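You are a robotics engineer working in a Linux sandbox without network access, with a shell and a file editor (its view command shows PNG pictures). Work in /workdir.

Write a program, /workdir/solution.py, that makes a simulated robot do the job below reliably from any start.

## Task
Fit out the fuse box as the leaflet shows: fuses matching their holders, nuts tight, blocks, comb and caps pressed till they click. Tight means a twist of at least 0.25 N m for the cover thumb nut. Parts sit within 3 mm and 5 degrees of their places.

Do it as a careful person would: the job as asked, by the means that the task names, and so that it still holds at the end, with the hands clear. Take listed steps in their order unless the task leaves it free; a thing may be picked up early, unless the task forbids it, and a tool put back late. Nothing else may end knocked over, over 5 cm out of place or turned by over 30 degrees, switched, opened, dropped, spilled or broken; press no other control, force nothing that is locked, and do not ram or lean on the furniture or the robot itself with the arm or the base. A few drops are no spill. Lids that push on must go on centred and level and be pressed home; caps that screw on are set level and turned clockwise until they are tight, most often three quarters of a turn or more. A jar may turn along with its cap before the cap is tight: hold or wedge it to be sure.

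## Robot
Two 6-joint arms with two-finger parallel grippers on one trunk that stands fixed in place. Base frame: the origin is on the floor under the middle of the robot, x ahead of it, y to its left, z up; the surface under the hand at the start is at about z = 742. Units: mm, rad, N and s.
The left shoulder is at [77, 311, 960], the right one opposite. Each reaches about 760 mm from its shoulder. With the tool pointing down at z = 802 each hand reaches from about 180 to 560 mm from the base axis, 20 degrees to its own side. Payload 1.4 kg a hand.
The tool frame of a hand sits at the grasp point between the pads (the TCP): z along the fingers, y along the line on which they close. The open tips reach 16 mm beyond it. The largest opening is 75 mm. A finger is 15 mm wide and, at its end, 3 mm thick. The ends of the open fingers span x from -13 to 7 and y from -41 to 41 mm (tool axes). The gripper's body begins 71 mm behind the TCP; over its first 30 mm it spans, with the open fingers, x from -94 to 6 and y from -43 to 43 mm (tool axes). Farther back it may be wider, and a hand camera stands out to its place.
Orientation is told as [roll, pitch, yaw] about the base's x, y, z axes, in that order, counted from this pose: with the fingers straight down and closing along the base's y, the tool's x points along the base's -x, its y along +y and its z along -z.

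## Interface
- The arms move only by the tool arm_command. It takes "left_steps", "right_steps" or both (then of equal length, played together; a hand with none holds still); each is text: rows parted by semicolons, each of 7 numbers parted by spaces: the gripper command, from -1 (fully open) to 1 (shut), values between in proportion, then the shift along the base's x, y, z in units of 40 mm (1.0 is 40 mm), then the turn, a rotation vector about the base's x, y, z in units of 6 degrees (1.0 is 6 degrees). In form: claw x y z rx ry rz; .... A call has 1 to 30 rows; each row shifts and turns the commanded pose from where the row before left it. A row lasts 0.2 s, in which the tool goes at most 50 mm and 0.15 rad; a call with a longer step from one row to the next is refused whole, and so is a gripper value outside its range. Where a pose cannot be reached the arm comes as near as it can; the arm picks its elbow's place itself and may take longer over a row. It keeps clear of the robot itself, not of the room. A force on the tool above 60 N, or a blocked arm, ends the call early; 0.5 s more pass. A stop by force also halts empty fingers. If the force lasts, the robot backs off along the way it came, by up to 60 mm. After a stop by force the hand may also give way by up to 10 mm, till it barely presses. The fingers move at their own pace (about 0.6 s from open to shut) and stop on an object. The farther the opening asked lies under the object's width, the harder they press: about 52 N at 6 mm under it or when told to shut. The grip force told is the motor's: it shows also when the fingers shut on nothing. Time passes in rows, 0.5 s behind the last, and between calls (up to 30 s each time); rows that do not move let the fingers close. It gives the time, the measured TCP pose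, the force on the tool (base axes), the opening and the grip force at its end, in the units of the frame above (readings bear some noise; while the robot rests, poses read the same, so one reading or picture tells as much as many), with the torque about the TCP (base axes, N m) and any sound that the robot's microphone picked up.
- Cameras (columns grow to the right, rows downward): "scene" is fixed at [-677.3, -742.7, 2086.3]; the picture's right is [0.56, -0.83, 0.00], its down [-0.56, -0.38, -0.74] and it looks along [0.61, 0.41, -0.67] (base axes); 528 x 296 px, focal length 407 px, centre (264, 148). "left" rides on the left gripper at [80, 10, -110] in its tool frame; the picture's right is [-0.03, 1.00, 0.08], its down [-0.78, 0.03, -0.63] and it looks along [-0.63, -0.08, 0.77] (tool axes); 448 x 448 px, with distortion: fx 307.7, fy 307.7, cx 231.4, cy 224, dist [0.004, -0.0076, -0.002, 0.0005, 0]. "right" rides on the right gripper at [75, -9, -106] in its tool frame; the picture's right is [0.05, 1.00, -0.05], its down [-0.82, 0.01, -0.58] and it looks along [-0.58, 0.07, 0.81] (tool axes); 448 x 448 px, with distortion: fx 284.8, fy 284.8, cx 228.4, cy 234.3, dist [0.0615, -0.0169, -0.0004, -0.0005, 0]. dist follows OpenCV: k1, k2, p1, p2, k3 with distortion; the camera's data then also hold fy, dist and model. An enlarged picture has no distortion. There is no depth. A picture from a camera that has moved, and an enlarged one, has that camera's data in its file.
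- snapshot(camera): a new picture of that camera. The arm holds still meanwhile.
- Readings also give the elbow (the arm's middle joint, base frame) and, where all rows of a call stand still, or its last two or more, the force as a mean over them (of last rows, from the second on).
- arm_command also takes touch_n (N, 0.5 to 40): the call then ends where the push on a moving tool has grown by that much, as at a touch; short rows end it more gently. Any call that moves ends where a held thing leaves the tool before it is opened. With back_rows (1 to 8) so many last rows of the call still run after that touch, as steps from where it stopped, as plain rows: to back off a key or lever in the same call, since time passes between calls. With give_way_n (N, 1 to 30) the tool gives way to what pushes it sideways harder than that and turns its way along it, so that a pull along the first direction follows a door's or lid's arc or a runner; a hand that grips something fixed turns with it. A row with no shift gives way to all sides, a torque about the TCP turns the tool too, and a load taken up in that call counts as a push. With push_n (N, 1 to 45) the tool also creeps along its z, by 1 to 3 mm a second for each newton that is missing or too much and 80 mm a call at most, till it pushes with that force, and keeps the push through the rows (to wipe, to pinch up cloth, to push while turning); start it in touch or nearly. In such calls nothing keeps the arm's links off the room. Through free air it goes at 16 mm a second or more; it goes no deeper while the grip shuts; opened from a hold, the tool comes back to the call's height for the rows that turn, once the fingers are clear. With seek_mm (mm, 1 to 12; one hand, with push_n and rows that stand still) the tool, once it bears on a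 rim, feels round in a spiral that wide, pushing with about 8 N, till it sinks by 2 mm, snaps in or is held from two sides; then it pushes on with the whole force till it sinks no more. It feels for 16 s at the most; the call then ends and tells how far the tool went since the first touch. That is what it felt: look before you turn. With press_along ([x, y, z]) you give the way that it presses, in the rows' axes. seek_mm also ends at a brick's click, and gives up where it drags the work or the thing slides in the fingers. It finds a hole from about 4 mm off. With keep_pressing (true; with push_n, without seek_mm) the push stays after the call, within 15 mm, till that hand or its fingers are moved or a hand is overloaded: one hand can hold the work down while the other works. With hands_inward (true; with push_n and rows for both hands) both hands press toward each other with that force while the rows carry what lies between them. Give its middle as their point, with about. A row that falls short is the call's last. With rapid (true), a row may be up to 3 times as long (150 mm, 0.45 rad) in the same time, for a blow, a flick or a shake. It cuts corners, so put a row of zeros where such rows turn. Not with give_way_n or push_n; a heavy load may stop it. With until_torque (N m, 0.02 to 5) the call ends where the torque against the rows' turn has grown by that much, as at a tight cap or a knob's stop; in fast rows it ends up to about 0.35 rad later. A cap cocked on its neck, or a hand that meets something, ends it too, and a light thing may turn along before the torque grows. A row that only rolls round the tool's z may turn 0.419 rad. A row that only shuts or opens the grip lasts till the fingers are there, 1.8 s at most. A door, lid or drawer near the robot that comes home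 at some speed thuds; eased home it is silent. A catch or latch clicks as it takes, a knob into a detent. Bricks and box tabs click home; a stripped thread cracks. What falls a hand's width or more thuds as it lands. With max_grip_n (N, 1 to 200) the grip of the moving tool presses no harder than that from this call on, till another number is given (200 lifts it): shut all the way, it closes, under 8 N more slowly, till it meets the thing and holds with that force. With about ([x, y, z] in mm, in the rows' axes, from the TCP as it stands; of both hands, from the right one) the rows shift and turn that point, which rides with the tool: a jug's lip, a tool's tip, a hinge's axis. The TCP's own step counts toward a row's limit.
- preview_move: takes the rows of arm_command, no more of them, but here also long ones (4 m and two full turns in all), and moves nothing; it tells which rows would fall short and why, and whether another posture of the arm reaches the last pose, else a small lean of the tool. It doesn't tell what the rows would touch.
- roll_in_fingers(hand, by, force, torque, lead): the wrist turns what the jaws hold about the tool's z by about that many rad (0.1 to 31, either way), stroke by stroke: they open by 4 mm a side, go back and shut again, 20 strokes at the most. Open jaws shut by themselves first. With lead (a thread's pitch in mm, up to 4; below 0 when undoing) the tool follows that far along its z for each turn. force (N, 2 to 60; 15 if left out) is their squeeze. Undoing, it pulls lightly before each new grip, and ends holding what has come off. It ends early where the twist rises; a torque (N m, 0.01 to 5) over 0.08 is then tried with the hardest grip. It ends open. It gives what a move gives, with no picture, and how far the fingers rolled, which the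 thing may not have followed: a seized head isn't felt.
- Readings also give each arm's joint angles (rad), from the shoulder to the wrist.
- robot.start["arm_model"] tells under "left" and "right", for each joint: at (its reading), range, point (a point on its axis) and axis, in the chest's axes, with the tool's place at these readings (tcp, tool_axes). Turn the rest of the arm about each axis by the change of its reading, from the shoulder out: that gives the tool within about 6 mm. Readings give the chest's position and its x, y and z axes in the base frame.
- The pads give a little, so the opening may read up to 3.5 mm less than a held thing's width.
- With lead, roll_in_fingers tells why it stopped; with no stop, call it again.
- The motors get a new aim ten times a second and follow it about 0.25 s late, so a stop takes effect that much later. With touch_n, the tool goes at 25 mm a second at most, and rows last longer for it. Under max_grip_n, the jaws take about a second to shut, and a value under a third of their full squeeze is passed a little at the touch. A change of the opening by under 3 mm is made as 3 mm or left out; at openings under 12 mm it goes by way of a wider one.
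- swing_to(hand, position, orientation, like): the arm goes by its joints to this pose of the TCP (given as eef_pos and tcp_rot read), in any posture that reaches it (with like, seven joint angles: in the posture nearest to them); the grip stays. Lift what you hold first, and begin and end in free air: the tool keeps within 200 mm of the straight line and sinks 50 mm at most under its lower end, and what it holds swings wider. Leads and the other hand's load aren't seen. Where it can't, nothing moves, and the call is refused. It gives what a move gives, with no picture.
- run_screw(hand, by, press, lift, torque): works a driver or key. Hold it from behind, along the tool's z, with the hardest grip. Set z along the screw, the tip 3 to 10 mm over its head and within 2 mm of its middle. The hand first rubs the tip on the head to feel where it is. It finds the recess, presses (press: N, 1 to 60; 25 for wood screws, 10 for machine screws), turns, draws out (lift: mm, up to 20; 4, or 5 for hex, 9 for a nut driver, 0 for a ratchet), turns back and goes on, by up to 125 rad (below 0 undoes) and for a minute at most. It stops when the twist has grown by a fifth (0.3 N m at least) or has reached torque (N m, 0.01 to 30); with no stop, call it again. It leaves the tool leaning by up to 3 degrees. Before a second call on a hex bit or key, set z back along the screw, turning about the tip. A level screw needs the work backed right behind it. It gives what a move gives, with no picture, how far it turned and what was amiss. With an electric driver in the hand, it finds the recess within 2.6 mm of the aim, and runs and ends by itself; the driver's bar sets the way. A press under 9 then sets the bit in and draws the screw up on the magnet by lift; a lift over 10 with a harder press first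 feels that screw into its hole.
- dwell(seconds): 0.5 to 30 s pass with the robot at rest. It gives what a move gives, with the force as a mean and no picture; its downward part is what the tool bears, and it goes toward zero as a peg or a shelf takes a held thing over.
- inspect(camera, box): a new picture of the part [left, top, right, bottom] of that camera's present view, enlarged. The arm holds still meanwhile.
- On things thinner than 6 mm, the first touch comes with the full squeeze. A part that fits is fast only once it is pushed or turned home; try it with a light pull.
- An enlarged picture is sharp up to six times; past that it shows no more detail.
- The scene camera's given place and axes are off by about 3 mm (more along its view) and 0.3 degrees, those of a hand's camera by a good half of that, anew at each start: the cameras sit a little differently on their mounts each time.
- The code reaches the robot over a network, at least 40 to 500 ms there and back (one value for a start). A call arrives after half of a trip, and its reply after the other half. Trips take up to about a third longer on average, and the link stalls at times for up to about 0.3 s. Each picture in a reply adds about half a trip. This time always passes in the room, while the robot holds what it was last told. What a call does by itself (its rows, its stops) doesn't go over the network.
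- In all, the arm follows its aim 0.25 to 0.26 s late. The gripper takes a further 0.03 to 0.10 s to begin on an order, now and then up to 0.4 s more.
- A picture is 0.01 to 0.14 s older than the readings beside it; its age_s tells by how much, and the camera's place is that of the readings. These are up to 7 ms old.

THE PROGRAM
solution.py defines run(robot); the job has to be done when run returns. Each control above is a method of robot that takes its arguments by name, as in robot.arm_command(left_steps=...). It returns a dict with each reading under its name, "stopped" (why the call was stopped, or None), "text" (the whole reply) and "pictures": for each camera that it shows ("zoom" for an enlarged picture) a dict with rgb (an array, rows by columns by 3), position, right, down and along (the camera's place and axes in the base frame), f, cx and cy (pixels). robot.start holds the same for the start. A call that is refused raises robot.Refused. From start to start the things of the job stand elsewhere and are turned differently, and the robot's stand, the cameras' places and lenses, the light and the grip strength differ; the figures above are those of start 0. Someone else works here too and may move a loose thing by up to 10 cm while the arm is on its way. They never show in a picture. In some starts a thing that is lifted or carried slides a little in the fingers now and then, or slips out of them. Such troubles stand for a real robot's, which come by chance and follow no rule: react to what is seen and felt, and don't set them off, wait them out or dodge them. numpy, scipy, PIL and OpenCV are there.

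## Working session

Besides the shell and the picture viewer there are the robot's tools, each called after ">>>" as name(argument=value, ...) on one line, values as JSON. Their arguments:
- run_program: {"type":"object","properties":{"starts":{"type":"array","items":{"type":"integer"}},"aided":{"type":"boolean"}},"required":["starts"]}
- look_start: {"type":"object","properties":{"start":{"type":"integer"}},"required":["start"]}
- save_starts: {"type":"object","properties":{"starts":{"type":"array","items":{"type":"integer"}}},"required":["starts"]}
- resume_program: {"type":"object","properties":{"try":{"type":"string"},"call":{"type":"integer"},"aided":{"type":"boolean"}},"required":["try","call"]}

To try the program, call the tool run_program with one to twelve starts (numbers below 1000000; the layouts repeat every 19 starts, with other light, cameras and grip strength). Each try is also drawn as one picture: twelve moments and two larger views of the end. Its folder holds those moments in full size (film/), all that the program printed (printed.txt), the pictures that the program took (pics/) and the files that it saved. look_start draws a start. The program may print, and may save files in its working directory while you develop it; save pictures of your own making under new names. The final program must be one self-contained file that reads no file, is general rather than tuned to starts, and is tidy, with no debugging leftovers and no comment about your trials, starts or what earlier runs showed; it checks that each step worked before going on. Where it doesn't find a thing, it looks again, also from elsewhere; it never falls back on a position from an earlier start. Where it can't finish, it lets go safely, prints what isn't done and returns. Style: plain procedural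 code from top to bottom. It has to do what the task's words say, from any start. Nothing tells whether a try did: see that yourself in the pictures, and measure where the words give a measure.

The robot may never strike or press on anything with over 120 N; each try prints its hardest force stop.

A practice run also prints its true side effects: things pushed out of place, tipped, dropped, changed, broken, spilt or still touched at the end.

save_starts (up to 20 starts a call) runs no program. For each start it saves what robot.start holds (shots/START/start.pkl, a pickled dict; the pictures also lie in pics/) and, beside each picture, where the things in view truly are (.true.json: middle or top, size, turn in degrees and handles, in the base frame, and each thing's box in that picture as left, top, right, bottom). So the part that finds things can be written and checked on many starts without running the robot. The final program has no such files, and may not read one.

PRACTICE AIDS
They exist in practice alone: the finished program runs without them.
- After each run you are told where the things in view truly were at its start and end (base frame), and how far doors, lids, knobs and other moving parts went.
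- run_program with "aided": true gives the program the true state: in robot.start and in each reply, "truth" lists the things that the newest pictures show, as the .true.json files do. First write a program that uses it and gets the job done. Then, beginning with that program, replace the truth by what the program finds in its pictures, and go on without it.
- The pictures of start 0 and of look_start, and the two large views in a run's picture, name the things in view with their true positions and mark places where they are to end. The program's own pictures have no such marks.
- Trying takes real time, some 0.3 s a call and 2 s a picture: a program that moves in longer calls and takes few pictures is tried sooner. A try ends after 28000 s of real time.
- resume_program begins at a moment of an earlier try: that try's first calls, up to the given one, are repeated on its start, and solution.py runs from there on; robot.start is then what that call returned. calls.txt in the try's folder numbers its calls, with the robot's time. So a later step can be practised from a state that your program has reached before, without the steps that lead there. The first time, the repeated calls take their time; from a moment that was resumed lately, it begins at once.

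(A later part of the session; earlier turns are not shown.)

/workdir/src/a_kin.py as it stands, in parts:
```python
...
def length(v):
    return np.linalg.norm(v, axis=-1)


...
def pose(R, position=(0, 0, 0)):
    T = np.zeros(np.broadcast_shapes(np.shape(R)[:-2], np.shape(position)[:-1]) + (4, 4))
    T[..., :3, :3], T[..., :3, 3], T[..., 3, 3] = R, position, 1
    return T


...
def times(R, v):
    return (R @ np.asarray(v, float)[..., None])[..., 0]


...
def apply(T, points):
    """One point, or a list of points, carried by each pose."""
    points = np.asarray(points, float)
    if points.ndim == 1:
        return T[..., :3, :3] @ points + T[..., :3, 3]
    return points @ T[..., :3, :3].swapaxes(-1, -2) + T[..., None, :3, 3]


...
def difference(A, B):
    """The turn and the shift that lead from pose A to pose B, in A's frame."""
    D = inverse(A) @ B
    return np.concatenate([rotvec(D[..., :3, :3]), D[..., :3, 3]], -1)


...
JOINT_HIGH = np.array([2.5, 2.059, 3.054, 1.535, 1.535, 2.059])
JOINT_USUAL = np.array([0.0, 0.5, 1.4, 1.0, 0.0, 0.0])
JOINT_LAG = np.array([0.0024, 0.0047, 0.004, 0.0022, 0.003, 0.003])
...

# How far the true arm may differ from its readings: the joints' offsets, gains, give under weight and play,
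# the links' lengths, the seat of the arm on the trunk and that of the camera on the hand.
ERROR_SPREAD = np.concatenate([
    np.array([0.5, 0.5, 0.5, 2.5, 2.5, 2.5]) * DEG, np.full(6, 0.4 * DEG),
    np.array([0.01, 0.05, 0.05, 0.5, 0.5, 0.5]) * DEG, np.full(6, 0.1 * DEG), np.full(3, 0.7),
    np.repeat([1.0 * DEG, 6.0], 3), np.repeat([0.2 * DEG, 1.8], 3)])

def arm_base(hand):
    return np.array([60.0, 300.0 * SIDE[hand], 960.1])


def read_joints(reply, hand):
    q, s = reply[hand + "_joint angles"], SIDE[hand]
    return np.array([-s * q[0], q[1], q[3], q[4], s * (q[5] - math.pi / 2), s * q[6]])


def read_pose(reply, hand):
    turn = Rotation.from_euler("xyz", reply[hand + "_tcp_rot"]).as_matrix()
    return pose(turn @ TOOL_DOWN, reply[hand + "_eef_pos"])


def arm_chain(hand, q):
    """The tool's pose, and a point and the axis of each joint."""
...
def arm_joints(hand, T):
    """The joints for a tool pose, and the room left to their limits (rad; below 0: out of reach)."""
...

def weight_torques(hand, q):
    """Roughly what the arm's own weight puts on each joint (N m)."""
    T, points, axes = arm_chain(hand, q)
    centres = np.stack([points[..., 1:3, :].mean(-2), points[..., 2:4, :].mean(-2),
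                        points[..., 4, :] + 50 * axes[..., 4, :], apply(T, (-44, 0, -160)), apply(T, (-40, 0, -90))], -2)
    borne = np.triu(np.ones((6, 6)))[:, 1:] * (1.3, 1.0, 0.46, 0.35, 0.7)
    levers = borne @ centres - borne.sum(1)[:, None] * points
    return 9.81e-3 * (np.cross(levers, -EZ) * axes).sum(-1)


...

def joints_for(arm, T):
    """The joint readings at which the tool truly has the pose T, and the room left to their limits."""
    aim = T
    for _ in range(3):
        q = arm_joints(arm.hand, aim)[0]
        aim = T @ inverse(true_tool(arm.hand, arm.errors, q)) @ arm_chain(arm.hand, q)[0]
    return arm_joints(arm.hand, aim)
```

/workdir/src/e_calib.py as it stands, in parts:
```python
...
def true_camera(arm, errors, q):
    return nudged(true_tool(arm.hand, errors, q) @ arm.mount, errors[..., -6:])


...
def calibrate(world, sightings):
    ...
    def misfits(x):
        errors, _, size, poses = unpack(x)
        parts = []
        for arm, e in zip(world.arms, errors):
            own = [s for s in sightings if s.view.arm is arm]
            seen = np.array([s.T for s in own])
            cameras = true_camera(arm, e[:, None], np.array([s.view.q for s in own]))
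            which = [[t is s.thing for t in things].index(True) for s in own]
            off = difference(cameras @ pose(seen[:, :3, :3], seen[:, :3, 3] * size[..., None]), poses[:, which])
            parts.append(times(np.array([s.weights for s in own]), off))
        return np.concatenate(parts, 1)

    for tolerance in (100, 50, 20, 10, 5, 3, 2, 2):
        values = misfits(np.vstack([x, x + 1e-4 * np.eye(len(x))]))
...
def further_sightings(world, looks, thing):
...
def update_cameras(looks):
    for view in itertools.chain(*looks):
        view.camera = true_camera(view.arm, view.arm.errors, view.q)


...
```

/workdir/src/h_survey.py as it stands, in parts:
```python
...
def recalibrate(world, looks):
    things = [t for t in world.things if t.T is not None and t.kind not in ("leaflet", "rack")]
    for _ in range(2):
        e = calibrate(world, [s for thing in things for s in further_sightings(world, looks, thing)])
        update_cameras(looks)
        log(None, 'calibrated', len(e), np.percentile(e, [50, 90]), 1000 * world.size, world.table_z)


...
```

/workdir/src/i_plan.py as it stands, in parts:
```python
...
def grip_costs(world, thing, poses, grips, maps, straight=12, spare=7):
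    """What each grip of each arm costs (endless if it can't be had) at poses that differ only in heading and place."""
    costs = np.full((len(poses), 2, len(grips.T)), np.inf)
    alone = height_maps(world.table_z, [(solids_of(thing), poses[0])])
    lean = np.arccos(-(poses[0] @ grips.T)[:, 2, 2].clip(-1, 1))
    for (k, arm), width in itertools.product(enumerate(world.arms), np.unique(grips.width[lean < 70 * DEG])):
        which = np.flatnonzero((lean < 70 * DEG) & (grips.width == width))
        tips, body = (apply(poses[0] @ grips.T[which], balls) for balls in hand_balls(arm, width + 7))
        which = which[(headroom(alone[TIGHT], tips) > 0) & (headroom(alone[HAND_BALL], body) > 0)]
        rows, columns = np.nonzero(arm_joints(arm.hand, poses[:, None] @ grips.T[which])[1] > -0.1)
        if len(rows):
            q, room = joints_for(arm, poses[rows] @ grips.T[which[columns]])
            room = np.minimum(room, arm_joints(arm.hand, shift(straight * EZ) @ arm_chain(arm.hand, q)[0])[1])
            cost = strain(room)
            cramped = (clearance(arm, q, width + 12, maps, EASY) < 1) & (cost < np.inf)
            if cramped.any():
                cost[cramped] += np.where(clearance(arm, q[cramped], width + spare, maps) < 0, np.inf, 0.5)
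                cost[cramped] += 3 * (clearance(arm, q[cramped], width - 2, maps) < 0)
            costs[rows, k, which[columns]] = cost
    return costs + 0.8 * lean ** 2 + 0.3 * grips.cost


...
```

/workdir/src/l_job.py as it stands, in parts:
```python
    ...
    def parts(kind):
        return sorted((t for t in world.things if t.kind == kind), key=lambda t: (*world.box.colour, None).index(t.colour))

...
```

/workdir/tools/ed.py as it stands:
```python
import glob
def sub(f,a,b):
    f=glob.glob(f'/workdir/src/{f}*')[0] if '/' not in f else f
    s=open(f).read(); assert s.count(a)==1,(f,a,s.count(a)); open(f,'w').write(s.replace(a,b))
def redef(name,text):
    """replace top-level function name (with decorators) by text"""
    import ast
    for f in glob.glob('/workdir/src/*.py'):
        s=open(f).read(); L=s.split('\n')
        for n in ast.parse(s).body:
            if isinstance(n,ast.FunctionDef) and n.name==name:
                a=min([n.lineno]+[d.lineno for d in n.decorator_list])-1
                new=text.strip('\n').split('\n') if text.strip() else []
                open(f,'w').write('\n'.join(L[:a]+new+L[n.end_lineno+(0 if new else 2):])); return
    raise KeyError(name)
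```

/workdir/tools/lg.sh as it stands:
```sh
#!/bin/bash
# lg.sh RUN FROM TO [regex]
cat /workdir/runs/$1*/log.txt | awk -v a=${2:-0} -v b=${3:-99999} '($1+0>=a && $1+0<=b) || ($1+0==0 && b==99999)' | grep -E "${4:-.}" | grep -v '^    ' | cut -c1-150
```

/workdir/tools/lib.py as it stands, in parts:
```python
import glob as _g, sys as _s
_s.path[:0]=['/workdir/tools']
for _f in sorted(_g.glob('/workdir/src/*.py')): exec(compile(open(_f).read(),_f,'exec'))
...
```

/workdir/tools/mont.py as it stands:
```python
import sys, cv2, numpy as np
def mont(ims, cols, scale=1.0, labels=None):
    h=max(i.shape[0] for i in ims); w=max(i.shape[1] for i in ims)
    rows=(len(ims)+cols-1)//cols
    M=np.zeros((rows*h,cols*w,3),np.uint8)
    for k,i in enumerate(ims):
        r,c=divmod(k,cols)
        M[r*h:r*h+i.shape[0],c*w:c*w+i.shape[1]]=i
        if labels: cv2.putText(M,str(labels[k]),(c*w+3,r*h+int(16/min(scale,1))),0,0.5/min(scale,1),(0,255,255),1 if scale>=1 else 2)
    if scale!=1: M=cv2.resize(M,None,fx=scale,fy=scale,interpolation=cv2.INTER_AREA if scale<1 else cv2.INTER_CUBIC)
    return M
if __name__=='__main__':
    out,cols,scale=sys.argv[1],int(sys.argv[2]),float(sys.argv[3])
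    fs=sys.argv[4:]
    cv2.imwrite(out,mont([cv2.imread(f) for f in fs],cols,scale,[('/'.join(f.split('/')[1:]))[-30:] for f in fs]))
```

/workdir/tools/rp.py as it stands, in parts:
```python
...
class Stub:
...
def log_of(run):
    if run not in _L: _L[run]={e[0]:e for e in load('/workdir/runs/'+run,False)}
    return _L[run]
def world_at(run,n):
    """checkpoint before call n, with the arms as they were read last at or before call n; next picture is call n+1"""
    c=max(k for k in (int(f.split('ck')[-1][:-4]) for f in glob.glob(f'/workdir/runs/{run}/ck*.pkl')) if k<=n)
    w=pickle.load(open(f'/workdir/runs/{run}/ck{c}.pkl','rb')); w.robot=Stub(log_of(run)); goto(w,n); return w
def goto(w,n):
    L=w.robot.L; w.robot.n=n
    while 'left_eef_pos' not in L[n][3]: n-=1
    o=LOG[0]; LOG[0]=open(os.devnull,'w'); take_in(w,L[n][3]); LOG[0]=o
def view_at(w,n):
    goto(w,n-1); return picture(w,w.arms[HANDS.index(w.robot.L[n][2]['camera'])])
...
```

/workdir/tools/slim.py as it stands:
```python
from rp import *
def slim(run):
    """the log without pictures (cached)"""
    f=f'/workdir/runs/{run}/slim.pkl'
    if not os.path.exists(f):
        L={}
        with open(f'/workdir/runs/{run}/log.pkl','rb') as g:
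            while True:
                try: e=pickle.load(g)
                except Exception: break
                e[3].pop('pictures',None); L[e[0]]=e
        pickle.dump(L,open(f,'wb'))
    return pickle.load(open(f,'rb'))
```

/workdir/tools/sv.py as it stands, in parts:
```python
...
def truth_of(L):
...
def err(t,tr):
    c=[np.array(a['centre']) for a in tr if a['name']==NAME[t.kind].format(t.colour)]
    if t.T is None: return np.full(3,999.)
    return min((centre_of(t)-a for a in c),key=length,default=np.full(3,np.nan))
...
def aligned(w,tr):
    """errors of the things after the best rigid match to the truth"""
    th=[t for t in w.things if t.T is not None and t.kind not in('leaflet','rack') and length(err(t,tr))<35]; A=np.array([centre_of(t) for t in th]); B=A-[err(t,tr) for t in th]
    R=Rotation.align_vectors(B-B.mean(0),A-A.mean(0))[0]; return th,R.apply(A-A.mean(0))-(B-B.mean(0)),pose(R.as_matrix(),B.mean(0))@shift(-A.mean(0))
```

```bash
cd /workdir && cp -r src src_035 && cat > /tmp/e.py <<'E'
import sys; sys.path.insert(0,'/workdir/tools')
from ed import *
sub('a_','''# How far the true arm may differ from its readings: the joints' offsets, gains, give under weight and play,
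# the links' lengths, the seat of the arm on the trunk and that of the camera on the hand.
ERROR_SPREAD = np.concatenate([
    np.array([0.5, 0.5, 0.5, 2.5, 2.5, 2.5]) * DEG, np.full(6, 0.4 * DEG),
    np.array([0.01, 0.05, 0.05, 0.5, 0.5, 0.5]) * DEG, np.full(6, 0.1 * DEG), np.full(3, 0.7),
    np.repeat([1.0 * DEG, 6.0], 3), np.repeat([0.2 * DEG, 1.8], 3)])''','''# How far the true arm may differ from its readings: the joints' offsets, gains, give under weight and play,
# a turn and a shift of the whole arm, and the seat of the camera on the hand.
ERROR_SPREAD = np.concatenate([
    np.array([0.5, 0.5, 0.5, 2.5, 2.5, 2.5]) * DEG, np.full(6, 0.4 * DEG),
    np.array([0.01, 0.05, 0.05, 0.5, 0.5, 0.5]) * DEG, np.full(6, 0.1 * DEG),
    np.repeat([1.0 * DEG, 12.0], 3), np.repeat([0.2 * DEG, 1.8], 3)])''')
redef('weight_torques','''
def weight_torques(T, points, axes):
    """Roughly what the arm's own weight puts on each joint (N m)."""
    centres = np.stack([points[..., 1:3, :].mean(-2), points[..., 2:4, :].mean(-2),
                        points[..., 4, :] + 50 * axes[..., 4, :], apply(T, (-44, 0, -160)), apply(T, (-40, 0, -90))], -2)
    borne = np.triu(np.ones((6, 6)))[:, 1:] * (1.3, 1.0, 0.46, 0.35, 0.7)
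    levers = borne @ centres - borne.sum(1)[:, None] * points
    return 9.81e-3 * (np.cross(levers, -EZ) * axes).sum(-1)
''')
redef('true_tool','''
def joint_errors(hand, errors, q):
    """How far the joints truly are from the readings q. The whole arm's turn and shift fade as it stretches out."""
    offset, gain, give, play, whole, _ = np.split(errors, 6, -1)
    T, points, axes = arm_chain(hand, q)
    jacobian = np.concatenate([axes, np.cross(axes, arm_base(hand) - points)], -1).swapaxes(-1, -2)
    change = times(np.linalg.inv(jacobian + 1e-7 * np.eye(6)), whole)
    change /= np.maximum(np.abs(change).max(-1, keepdims=True) / 0.15, 1)
    torques = weight_torques(T, points, axes)
    return change + offset + gain * (q - JOINT_USUAL) + give * torques + play * np.tanh(torques / 0.03)


def true_tool(hand, errors, q):
    return arm_chain(hand, q + joint_errors(hand, errors, q))[0]
''')
redef('joints_for','''
def joints_for(arm, T):
    """The joint readings at which the tool truly has the pose T, and the room left to their limits."""
    true, room = arm_joints(arm.hand, T)
    q = true - arm.errors[:6]
    for _ in range(3):
        q = true - joint_errors(arm.hand, arm.errors, np.maximum(q, JOINT_LOW + 0.01))
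    bend = np.minimum(q, true)[..., 2] - ELBOW_BEND
    return q, np.where(bend > 0, np.minimum(np.minimum(q - JOINT_LOW, JOINT_HIGH - q).min(-1), bend ** 2), -0.01)
''')
sub('a_','JOINT_USUAL = np.array([0.0, 0.5, 1.4, 1.0, 0.0, 0.0])','JOINT_USUAL = np.array([0.0, 0.6, 1.6, 1.0, 0.0, 0.0])')
sub('e_','''            parts.append(times(np.array([s.weights for s in own]), off))
''','''            parts.append(times(np.array([s.weights for s in own]), off))
            usual_error = difference(arm_chain(arm.hand, JOINT_USUAL)[0], true_tool(arm.hand, e[:, None], JOINT_USUAL))
            parts.append(usual_error / np.repeat([1, 4], 3))
''')
E
python3 /tmp/e.py && cat > tools/t_cal2.py <<'E'
import sys,re; sys.path.insert(0,'/workdir/tools')
from rp import *
import lib
def looks_of(w,last):
    L=w.robot.L; looks=[]
    for n in range(1,last+1):
        if L[n][1]=='inspect':
            if L[n-1][1]!='inspect': looks.append([])
            looks[-1].append(view_at(w,n))
    return looks
if __name__=='__main__':
    run='035_start'+sys.argv[1]; w=world_at(run,190); looks=looks_of(w,w.n)
    for a in w.arms: a.errors=np.delete(a.errors,[24,25,26])
    update_cameras(looks); recalibrate(w,looks); recalibrate(w,looks)
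    things=[t for t in w.things if t.T is not None and t.kind not in("leaflet","rack")]
    S=[s for t in things for s in further_sightings(w,looks,t)]
    tr=truth_of([w.robot.L[n] for n in range(w.n)])
    for g in (.4,.01):
        lib.ERROR_SPREAD[6:12]=g*DEG
        for a in w.arms: a.errors[6:12]*=g>.1
        e=calibrate(w,S); print(g,np.percentile(e,[50,90]),np.minimum(e,3).mean(),np.median([err(t,tr) for t in things],0),aligned(w,tr)[1].std(0))
        for a in w.arms: print('  ',a.errors[:6]/DEG,a.errors[13:17]/DEG,a.errors[21:24]/DEG,a.errors[24:27]/DEG,a.errors[27:30])
    w.robot=None; pickle.dump(w,open(f'/workdir/v/n{sys.argv[1]}.pkl','wb'))
E
(python3 tools/t_cal2.py 199 > /tmp/o1 & python3 tools/t_cal2.py 201 > /tmp/o2; wait; cat /tmp/o1 /tmp/o2)
```

```text
Traceback (most recent call last):
  File "/workdir/tools/t_cal2.py", line 12, in <module>
    run='035_start'+sys.argv[1]; w=world_at(run,190); looks=looks_of(w,w.n)
                                                            ~~~~~~~~^^^^^^^
  File "/workdir/tools/t_cal2.py", line 9, in looks_of
    looks[-1].append(view_at(w,n))
                     ~~~~~~~^^^^^
  File "/workdir/tools/rp.py", line 22, in view_at
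    goto(w,n-1); return picture(w,w.arms[HANDS.index(w.robot.L[n][2]['camera'])])
                        ~~~~~~~^^^^^^^^^^^^^^^^^^^^^^^^^^^^^^^^^^^^^^^^^^^^^^^^^^
  File "/workdir/src/f_move.py", line 105, in picture
    camera, (solids, T) = true_camera(arm, arm.errors, arm.q), hand_body(other_arm(world, arm))
                          ~~~~~~~~~~~^^^^^^^^^^^^^^^^^^^^^^^^
  File "/workdir/src/e_calib.py", line 36, in true_camera
    return nudged(true_tool(arm.hand, errors, q) @ arm.mount, errors[..., -6:])
                  ~~~~~~~~~^^^^^^^^^^^^^^^^^^^^^
  File "/workdir/src/a_kin.py", line 172, in true_tool
    return arm_chain(hand, q + joint_errors(hand, errors, q))[0]
                               ~~~~~~~~~~~~^^^^^^^^^^^^^^^^^
  File "/workdir/src/a_kin.py", line 162, in joint_errors
    offset, gain, give, play, whole, _ = np.split(errors, 6, -1)
                                         ~~~~~~~~^^^^^^^^^^^^^^^
ValueError: array split does not result in an equal division
Traceback (most recent call last):
  File "/workdir/tools/t_cal2.py", line 12, in <module>
    run='035_start'+sys.argv[1]; w=world_at(run,190); looks=looks_of(w,w.n)
                                                            ~~~~~~~~^^^^^^^
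  File "/workdir/tools/t_cal2.py", line 9, in looks_of
    looks[-1].append(view_at(w,n))
                     ~~~~~~~^^^^^
  File "/workdir/tools/rp.py", line 22, in view_at
    goto(w,n-1); return picture(w,w.arms[HANDS.index(w.robot.L[n][2]['camera'])])
                        ~~~~~~~^^^^^^^^^^^^^^^^^^^^^^^^^^^^^^^^^^^^^^^^^^^^^^^^^^
  File "/workdir/src/f_move.py", line 105, in picture
    camera, (solids, T) = true_camera(arm, arm.errors, arm.q), hand_body(other_arm(world, arm))
                          ~~~~~~~~~~~^^^^^^^^^^^^^^^^^^^^^^^^
  File "/workdir/src/e_calib.py", line 36, in true_camera
    return nudged(true_tool(arm.hand, errors, q) @ arm.mount, errors[..., -6:])
                  ~~~~~~~~~^^^^^^^^^^^^^^^^^^^^^
  File "/workdir/src/a_kin.py", line 172, in true_tool
    return arm_chain(hand, q + joint_errors(hand, errors, q))[0]
                               ~~~~~~~~~~~~^^^^^^^^^^^^^^^^^
  File "/workdir/src/a_kin.py", line 162, in joint_errors
    offset, gain, give, play, whole, _ = np.split(errors, 6, -1)
                                         ~~~~~~~~^^^^^^^^^^^^^^^
ValueError: array split does not result in an equal division
```

```bash
cd /workdir && python3 - <<'E'
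import sys; sys.path.insert(0,'/workdir/tools')
from ed import *
sub('/workdir/tools/rp.py',"w.robot=Stub(log_of(run)); goto(w,n); return w","w.robot=Stub(log_of(run)); upgrade(w); goto(w,n); return w")
sub('/workdir/tools/t_cal2.py',"    for a in w.arms: a.errors=np.delete(a.errors,[24,25,26])\n","")
open('/workdir/tools/lib.py','a').write('''def upgrade(w):
    for a in w.arms:
        if len(a.errors)==39: a.errors=np.delete(a.errors,[24,25,26])
    return w
''')
E
(python3 tools/t_cal2.py 199 > /tmp/o1 2>&1 & python3 tools/t_cal2.py 201 > /tmp/o2 2>&1; wait; tail -n 12 /tmp/o1 /tmp/o2)
```

```text
==> /tmp/o1 <==
  calibrated 162 [1.1 2.5] 1047.2 737.9 
  calibrated 163 [1.1 2.5] 1047.7 737.9 
  calibrated 163 [1.1 2.5] 1047.7 737.9 
  calibrated 163 [1.1 2.5] 1047.7 737.9 
0.4 [1.06 2.48] 1.2864498395355233 [nan nan nan] [0.83 1.06 0.22]
   [ 0.18  0.76  0.39  0.68 -1.78  3.95] [0.02 0.02 0.33 0.77] [ 0.11 -0.15  0.02] [ 0.32 -0.93  0.73] [8.49 2.51 1.38]
   [ 0.05  0.26  0.33 -4.13  0.93  1.35] [0.01 0.04 0.12 0.78] [ 0.02 -0.04  0.02] [-0.19 -0.43  0.19] [-9.38 -0.78  3.44]
0.01 [1.05 2.48] 1.3069036366572875 [nan nan nan] [0.35 1.42 0.2 ]
   [ 0.23  0.59  0.24  0.85 -1.78  3.94] [0.03 0.02 0.3  1.39] [ 0.13 -0.14 -0.03] [ 0.34 -0.82  0.94] [5.45 0.52 0.33]
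   [-0.13 -0.06 -0.   -3.67  0.97  1.35] [0.04 0.03 0.18 1.01] [ 0.03 -0.04 -0.03] [-0.15 -0.45  0.36] [-11.    -4.99   1.35]

==> /tmp/o2 <==
  calibrated 140 [1.2 2.2] 944.0 746.8 
  calibrated 141 [1.1 2.2] 944.2 746.7 
  calibrated 141 [1.1 2.2] 944.2 746.7 
  calibrated 141 [1.2 2.2] 944.2 746.7 
0.4 [1.15 2.16] 1.274721998580759 [nan nan nan] [0.47 0.53 0.3 ]
   [-0.13  0.51  0.11 -1.41 -1.98 -2.6 ] [0.01 0.05 0.35 1.11] [ 0.11  0.02 -0.03] [ 0.24 -0.4  -0.51] [-0.13  7.52  3.62]
   [-0.08  0.32 -0.05  3.35 -2.19  1.11] [0.05 0.   0.39 0.99] [0.2  0.1  0.02] [-0.3  -0.95 -0.32] [ 4.96  8.82 -3.87]
0.01 [1.18 2.15] 1.2912877618047762 [nan nan nan] [0.56 1.03 0.3 ]
   [-0.09  0.27  0.01 -1.2  -1.99 -2.6 ] [0.02 0.05 0.33 0.79] [0.11 0.03 0.03] [ 0.24 -0.39 -0.36] [-0.5   7.58  2.1 ]
   [-0.07  0.28  0.15  3.3  -2.19  1.1 ] [0.03 0.   0.43 0.52] [0.2  0.1  0.03] [-0.31 -0.96 -0.3 ] [ 6.31  8.52 -4.92]
```

```bash
cd /workdir && tools/lg.sh 035_start194 0 900 'SEAT|lower|heard|press (44|51)' | cut -c1-100 | head -24; cat > /tmp/a.py <<'E'
import sys,re; sys.path.insert(0,'/workdir/tools')
from slim import *
L=slim('035_start199')
for n,h in ((940,'right'),(962,'left'),(963,'left'),(964,'left'),(1001,'left'),(1002,'left'),(1256,'left'),(1257,'left'),(1258,'left')):
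    r=L[n][3]; rows=np.array([x.split() for x in L[n][2][h+'_steps'].split(';')],float)
    print(n,read_joints(r,h),r[h+'_contact_force'],r[h+'_ft_torque'],len(rows),rows[:,1:4].sum(0)*40,rows[:,4:].sum(0)*6)
E
python3 /tmp/a.py
```

```text
357 isol lowered [3.2 -1.0 2.4] [6.5 4.6 -2.9] 
359  >> heard: snap 
367 isol SEATED? 1 .67 [-0.4 -0.6 -0.8 0.8 -0.5 0.5] 
448 bhold lowered [2.6 -0.8 4.9] [0.5 0.2 3.5] 
454  press 44 [5.5 -5.1 -20.4] [-3.4 -2.1 35] 41.9 
455  press 51 [5.2 -5.7 -22.5] [2.8 0.8 43] 41.9 
464 bhold SEATED? 0 .78 [-0.7 1.4 0.1 -0.6 -0.3 2.0] 
476  press 44 [6.0 -6.8 -20.7] [-3.4 0.6 38] .00 
477  press 51 [5.8 -7.2 -22.5] [-2.1 1.3 44] .00 
485 bhold SEATED? 0 .79 [3.6 0.8 0.0 -0.1 -0.1 1.1] 
503 bhold SEATED? 0 .80 [3.1 1.6 0.3 -1.0 -0.2 0.3] 
513  >> heard: snap 
522 bhold SEATED? 1 .78 [0.4 0.3 -0.4 -0.4 -0.3 -0.0] 
605 rhold lowered [0.9 0.1 4.4] [3.4 2.2 4.1] 
611  press 44 [4.4 -5.3 -19.3] [-2.8 -2.1 38] 41.9 
612  press 51 [4.3 -5.8 -21.6] [3.1 1.2 43] 41.9 
620 rhold SEATED? 0 .78 [-0.1 2.2 0.2 -0.5 0.0 2.7] 
632  press 44 [7.3 -8.3 -19.1] [-0.0 1.2 38] .00 
633  press 51 [6.1 -9.4 -21.4] [-0.2 1.0 44] .00 
641 rhold SEATED? 0 .87 [3.7 4.5 0.0 -0.1 0.0 1.8] 
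659 rhold SEATED? 0 .80 [3.8 5.7 0.2 -0.8 -0.0 1.7] 
741 rhold lowered [0.9 -0.6 4.4] [-0.3 -0.1 1.4] 
747  press 44 [4.4 -5.3 -19.5] [-1.1 -0.7 35] 41.9 
748  press 51 [4.5 -5.5 -22.1] [0.2 0.3 42] 41.9 
940 [ 0.43  1.16  0.73  1.3   0.13 -1.9 ] [2.5, 2.3, 46.5] [-0.13, 0.52, -0.06] 6 [-17.71 -17.27 -19.21] [-4.04  2.9   1.19]
962 [-0.75  1.08  0.81  1.19 -0.01 -1.71] [-0.2, -0.6, 32.9] [0.1, -0.16, -0.05] 6 [-21.99  13.01 -21.12] [2.45 5.07 0.77]
963 [-0.75  1.07  0.82  1.18 -0.01 -1.71] [0.6, -0.5, 41.0] [0.05, -0.14, -0.03] 6 [-22.67  13.61 -18.55] [2.51 5.02 0.92]
964 [-0.75  1.04  0.83  1.15  0.03 -1.71] [-6.2, 5.6, 1.2] [-0.02, 0.02, 0.04] 6 [-23.15  14.03 -15.96] [2.59 4.96 1.06]
1001 [-0.74  1.08  0.8   1.19 -0.01 -1.71] [-1.6, 1.0, 41.6] [0.06, -0.14, -0.05] 6 [-22.86  13.76 -19.58] [2.55 5.11 0.86]
1002 [-0.75  1.06  0.8   1.17  0.03 -1.71] [-7.5, 4.9, 0.9] [-0.02, -0.01, 0.01] 6 [-23.42  14.25 -16.9 ] [2.62 5.06 1.01]
1256 [-0.04  1.45  0.53  0.51  0.1  -0.31] [-7.7, 0.1, 31.7] [-0.26, -0.05, -0.11] 4 [-37.44  -1.78 -32.83] [-0.54  6.95  0.23]
1257 [-0.05  1.44  0.53  0.5   0.1  -0.31] [0.2, -1.1, 33.3] [-0.18, 0.07, -0.1] 2 [-10.53  -1.78 -10.16] [-0.87  1.77  0.31]
1258 [-0.04  1.4   0.59  0.45  0.1  -0.31] [-16.7, -1.2, 8.6] [-0.11, 0.01, -0.05] 2 [-13.98  -1.2  -11.04] [-0.67  2.42  0.32]
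```

```bash
cd /workdir && cat >> tools/slim.py <<'E'
def commands(L):
    """commanded pose of each hand after each call (approximate after stops)"""
    C={h:read_pose(L[0][3],h) for h in HANDS}; out={}
    for n in sorted(L):
        r=L[n][3]
        for h in HANDS:
            if L[n][1]=='arm_command' and h+'_steps' in L[n][2] and 'refused' not in r:
                for x in np.array([x.split() for x in L[n][2][h+'_steps'].split(';')],float):
                    C[h]=pose(rot(x[4:]*6*DEG)@C[h][:3,:3],C[h][:3,3]+40*x[1:4])
        out[n]=dict(C)
        if r.get('stopped') or 'out of reach' in r.get('text',''):
            for h in HANDS:
                if h+'_steps' in L[n][2]: C[h]=read_pose(r,h)
    return out
E
cat > /tmp/a.py <<'E'
import sys,re; sys.path.insert(0,'/workdir/tools')
from slim import *
for s in (194,199,201,202):
    L=slim(f'035_start{s}'); C=commands(L); rows=[]
    for n in sorted(L):
        for h in HANDS:
            r=L[n][3]
            if h+'_steps' in L[n][2]:
                blocked='blocked' in str(r['stopped']); r=L[n-1][3] if blocked else r
                if 'left_eef_pos' not in r or (r['stopped'] and not blocked): continue
                d=difference(C[n][h],read_pose(r,h)); row=np.r_[n,length(d[3:]),length(d[:3])/DEG,r[h+'_contact_force'][2],arm_joints(h,C[n][h])[0]-read_joints(r,h)]
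                if blocked: print('BLOCKED',row)
                else: rows.append(row)
    rows=np.array(rows); print(s,rows[rows[:,1].argmax()],'\n   ',rows[rows[:,2].argmax()])
E
python3 /tmp/a.py
```

```text
194 [477.   214.35  33.83  42.9   -0.01   0.29   0.16   0.1   -0.22   0.01] 
    [477.   214.35  33.83  42.9   -0.01   0.29   0.16   0.1   -0.22   0.01]
BLOCKED [964.   228.56  38.59  41.     0.     0.28   0.21   0.15  -0.21   0.03]
BLOCKED [1002.    216.79   35.35   41.6     0.      0.24    0.23    0.11   -0.17    0.03]
BLOCKED [1258.    250.77   38.68   33.3    -0.01    0.44   -0.29    0.53   -0.02    0.05]
199 [1257.    233.08   36.26   33.3    -0.02    0.42   -0.29    0.51   -0.01    0.04] 
    [1257.    233.08   36.26   33.3    -0.02    0.42   -0.29    0.51   -0.01    0.04]
201 [712.   191.34  28.71  41.1   -0.     0.29   0.14   0.08   0.04   0.01] 
    [712.   191.34  28.71  41.1   -0.     0.29   0.14   0.08   0.04   0.01]
202 [536.   185.98  29.69  37.9   -0.     0.23   0.15   0.09  -0.2    0.  ] 
    [536.   185.98  29.69  37.9   -0.     0.23   0.15   0.09  -0.2    0.  ]
```

```bash
cd /workdir && wc -l src/*.py && cat solution.py && cat ck.txt
```

```text
   182 src/a_kin.py
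   149 src/b_shapes.py
   170 src/c_fit.py
   163 src/d_find.py
   171 src/e_calib.py
   138 src/f_move.py
   182 src/g_room.py
   175 src/h_survey.py
   195 src/i_plan.py
   148 src/j_hands.py
   224 src/k_mount.py
   179 src/l_job.py
  2076 total
import sys,os; sys.path[:0]=['/workdir/tools']
from sv import *
from dev import Rec
import lib,traceback
def run(robot):
    cv2.setNumThreads(1); LOG[0]=open('log.txt','w'); PICS[0]=0; robot=ROBOT[0]=Rec(robot)
    ck=open('/workdir/ck.txt').read().split(); script=ck[1:] and open('/workdir/tools/'+ck[1]).read()
    try:
        if robot.start['time']>0: w=pickle.load(open('/workdir/runs/'+ck[0],'rb')); w.robot=robot; robot.n=w.n; log(None,'resumed',*[(arm_joints(a.hand,read_pose(robot.start,a.hand))[0]-a.q)*1000 for a in w.arms])
        else: w=new_world(robot); survey(w); checkpoint(w)
        if script: exec(script,{**vars(lib),**globals(),'w':w})
        else: do_job(w)
    except BaseException as e:
        traceback.print_exc(file=LOG[0]); LOG[0].flush(); print(robot.n,repr(e)[:80])
    print(round(time.process_time()))
035_start201/ck466.pkl x1.py
```

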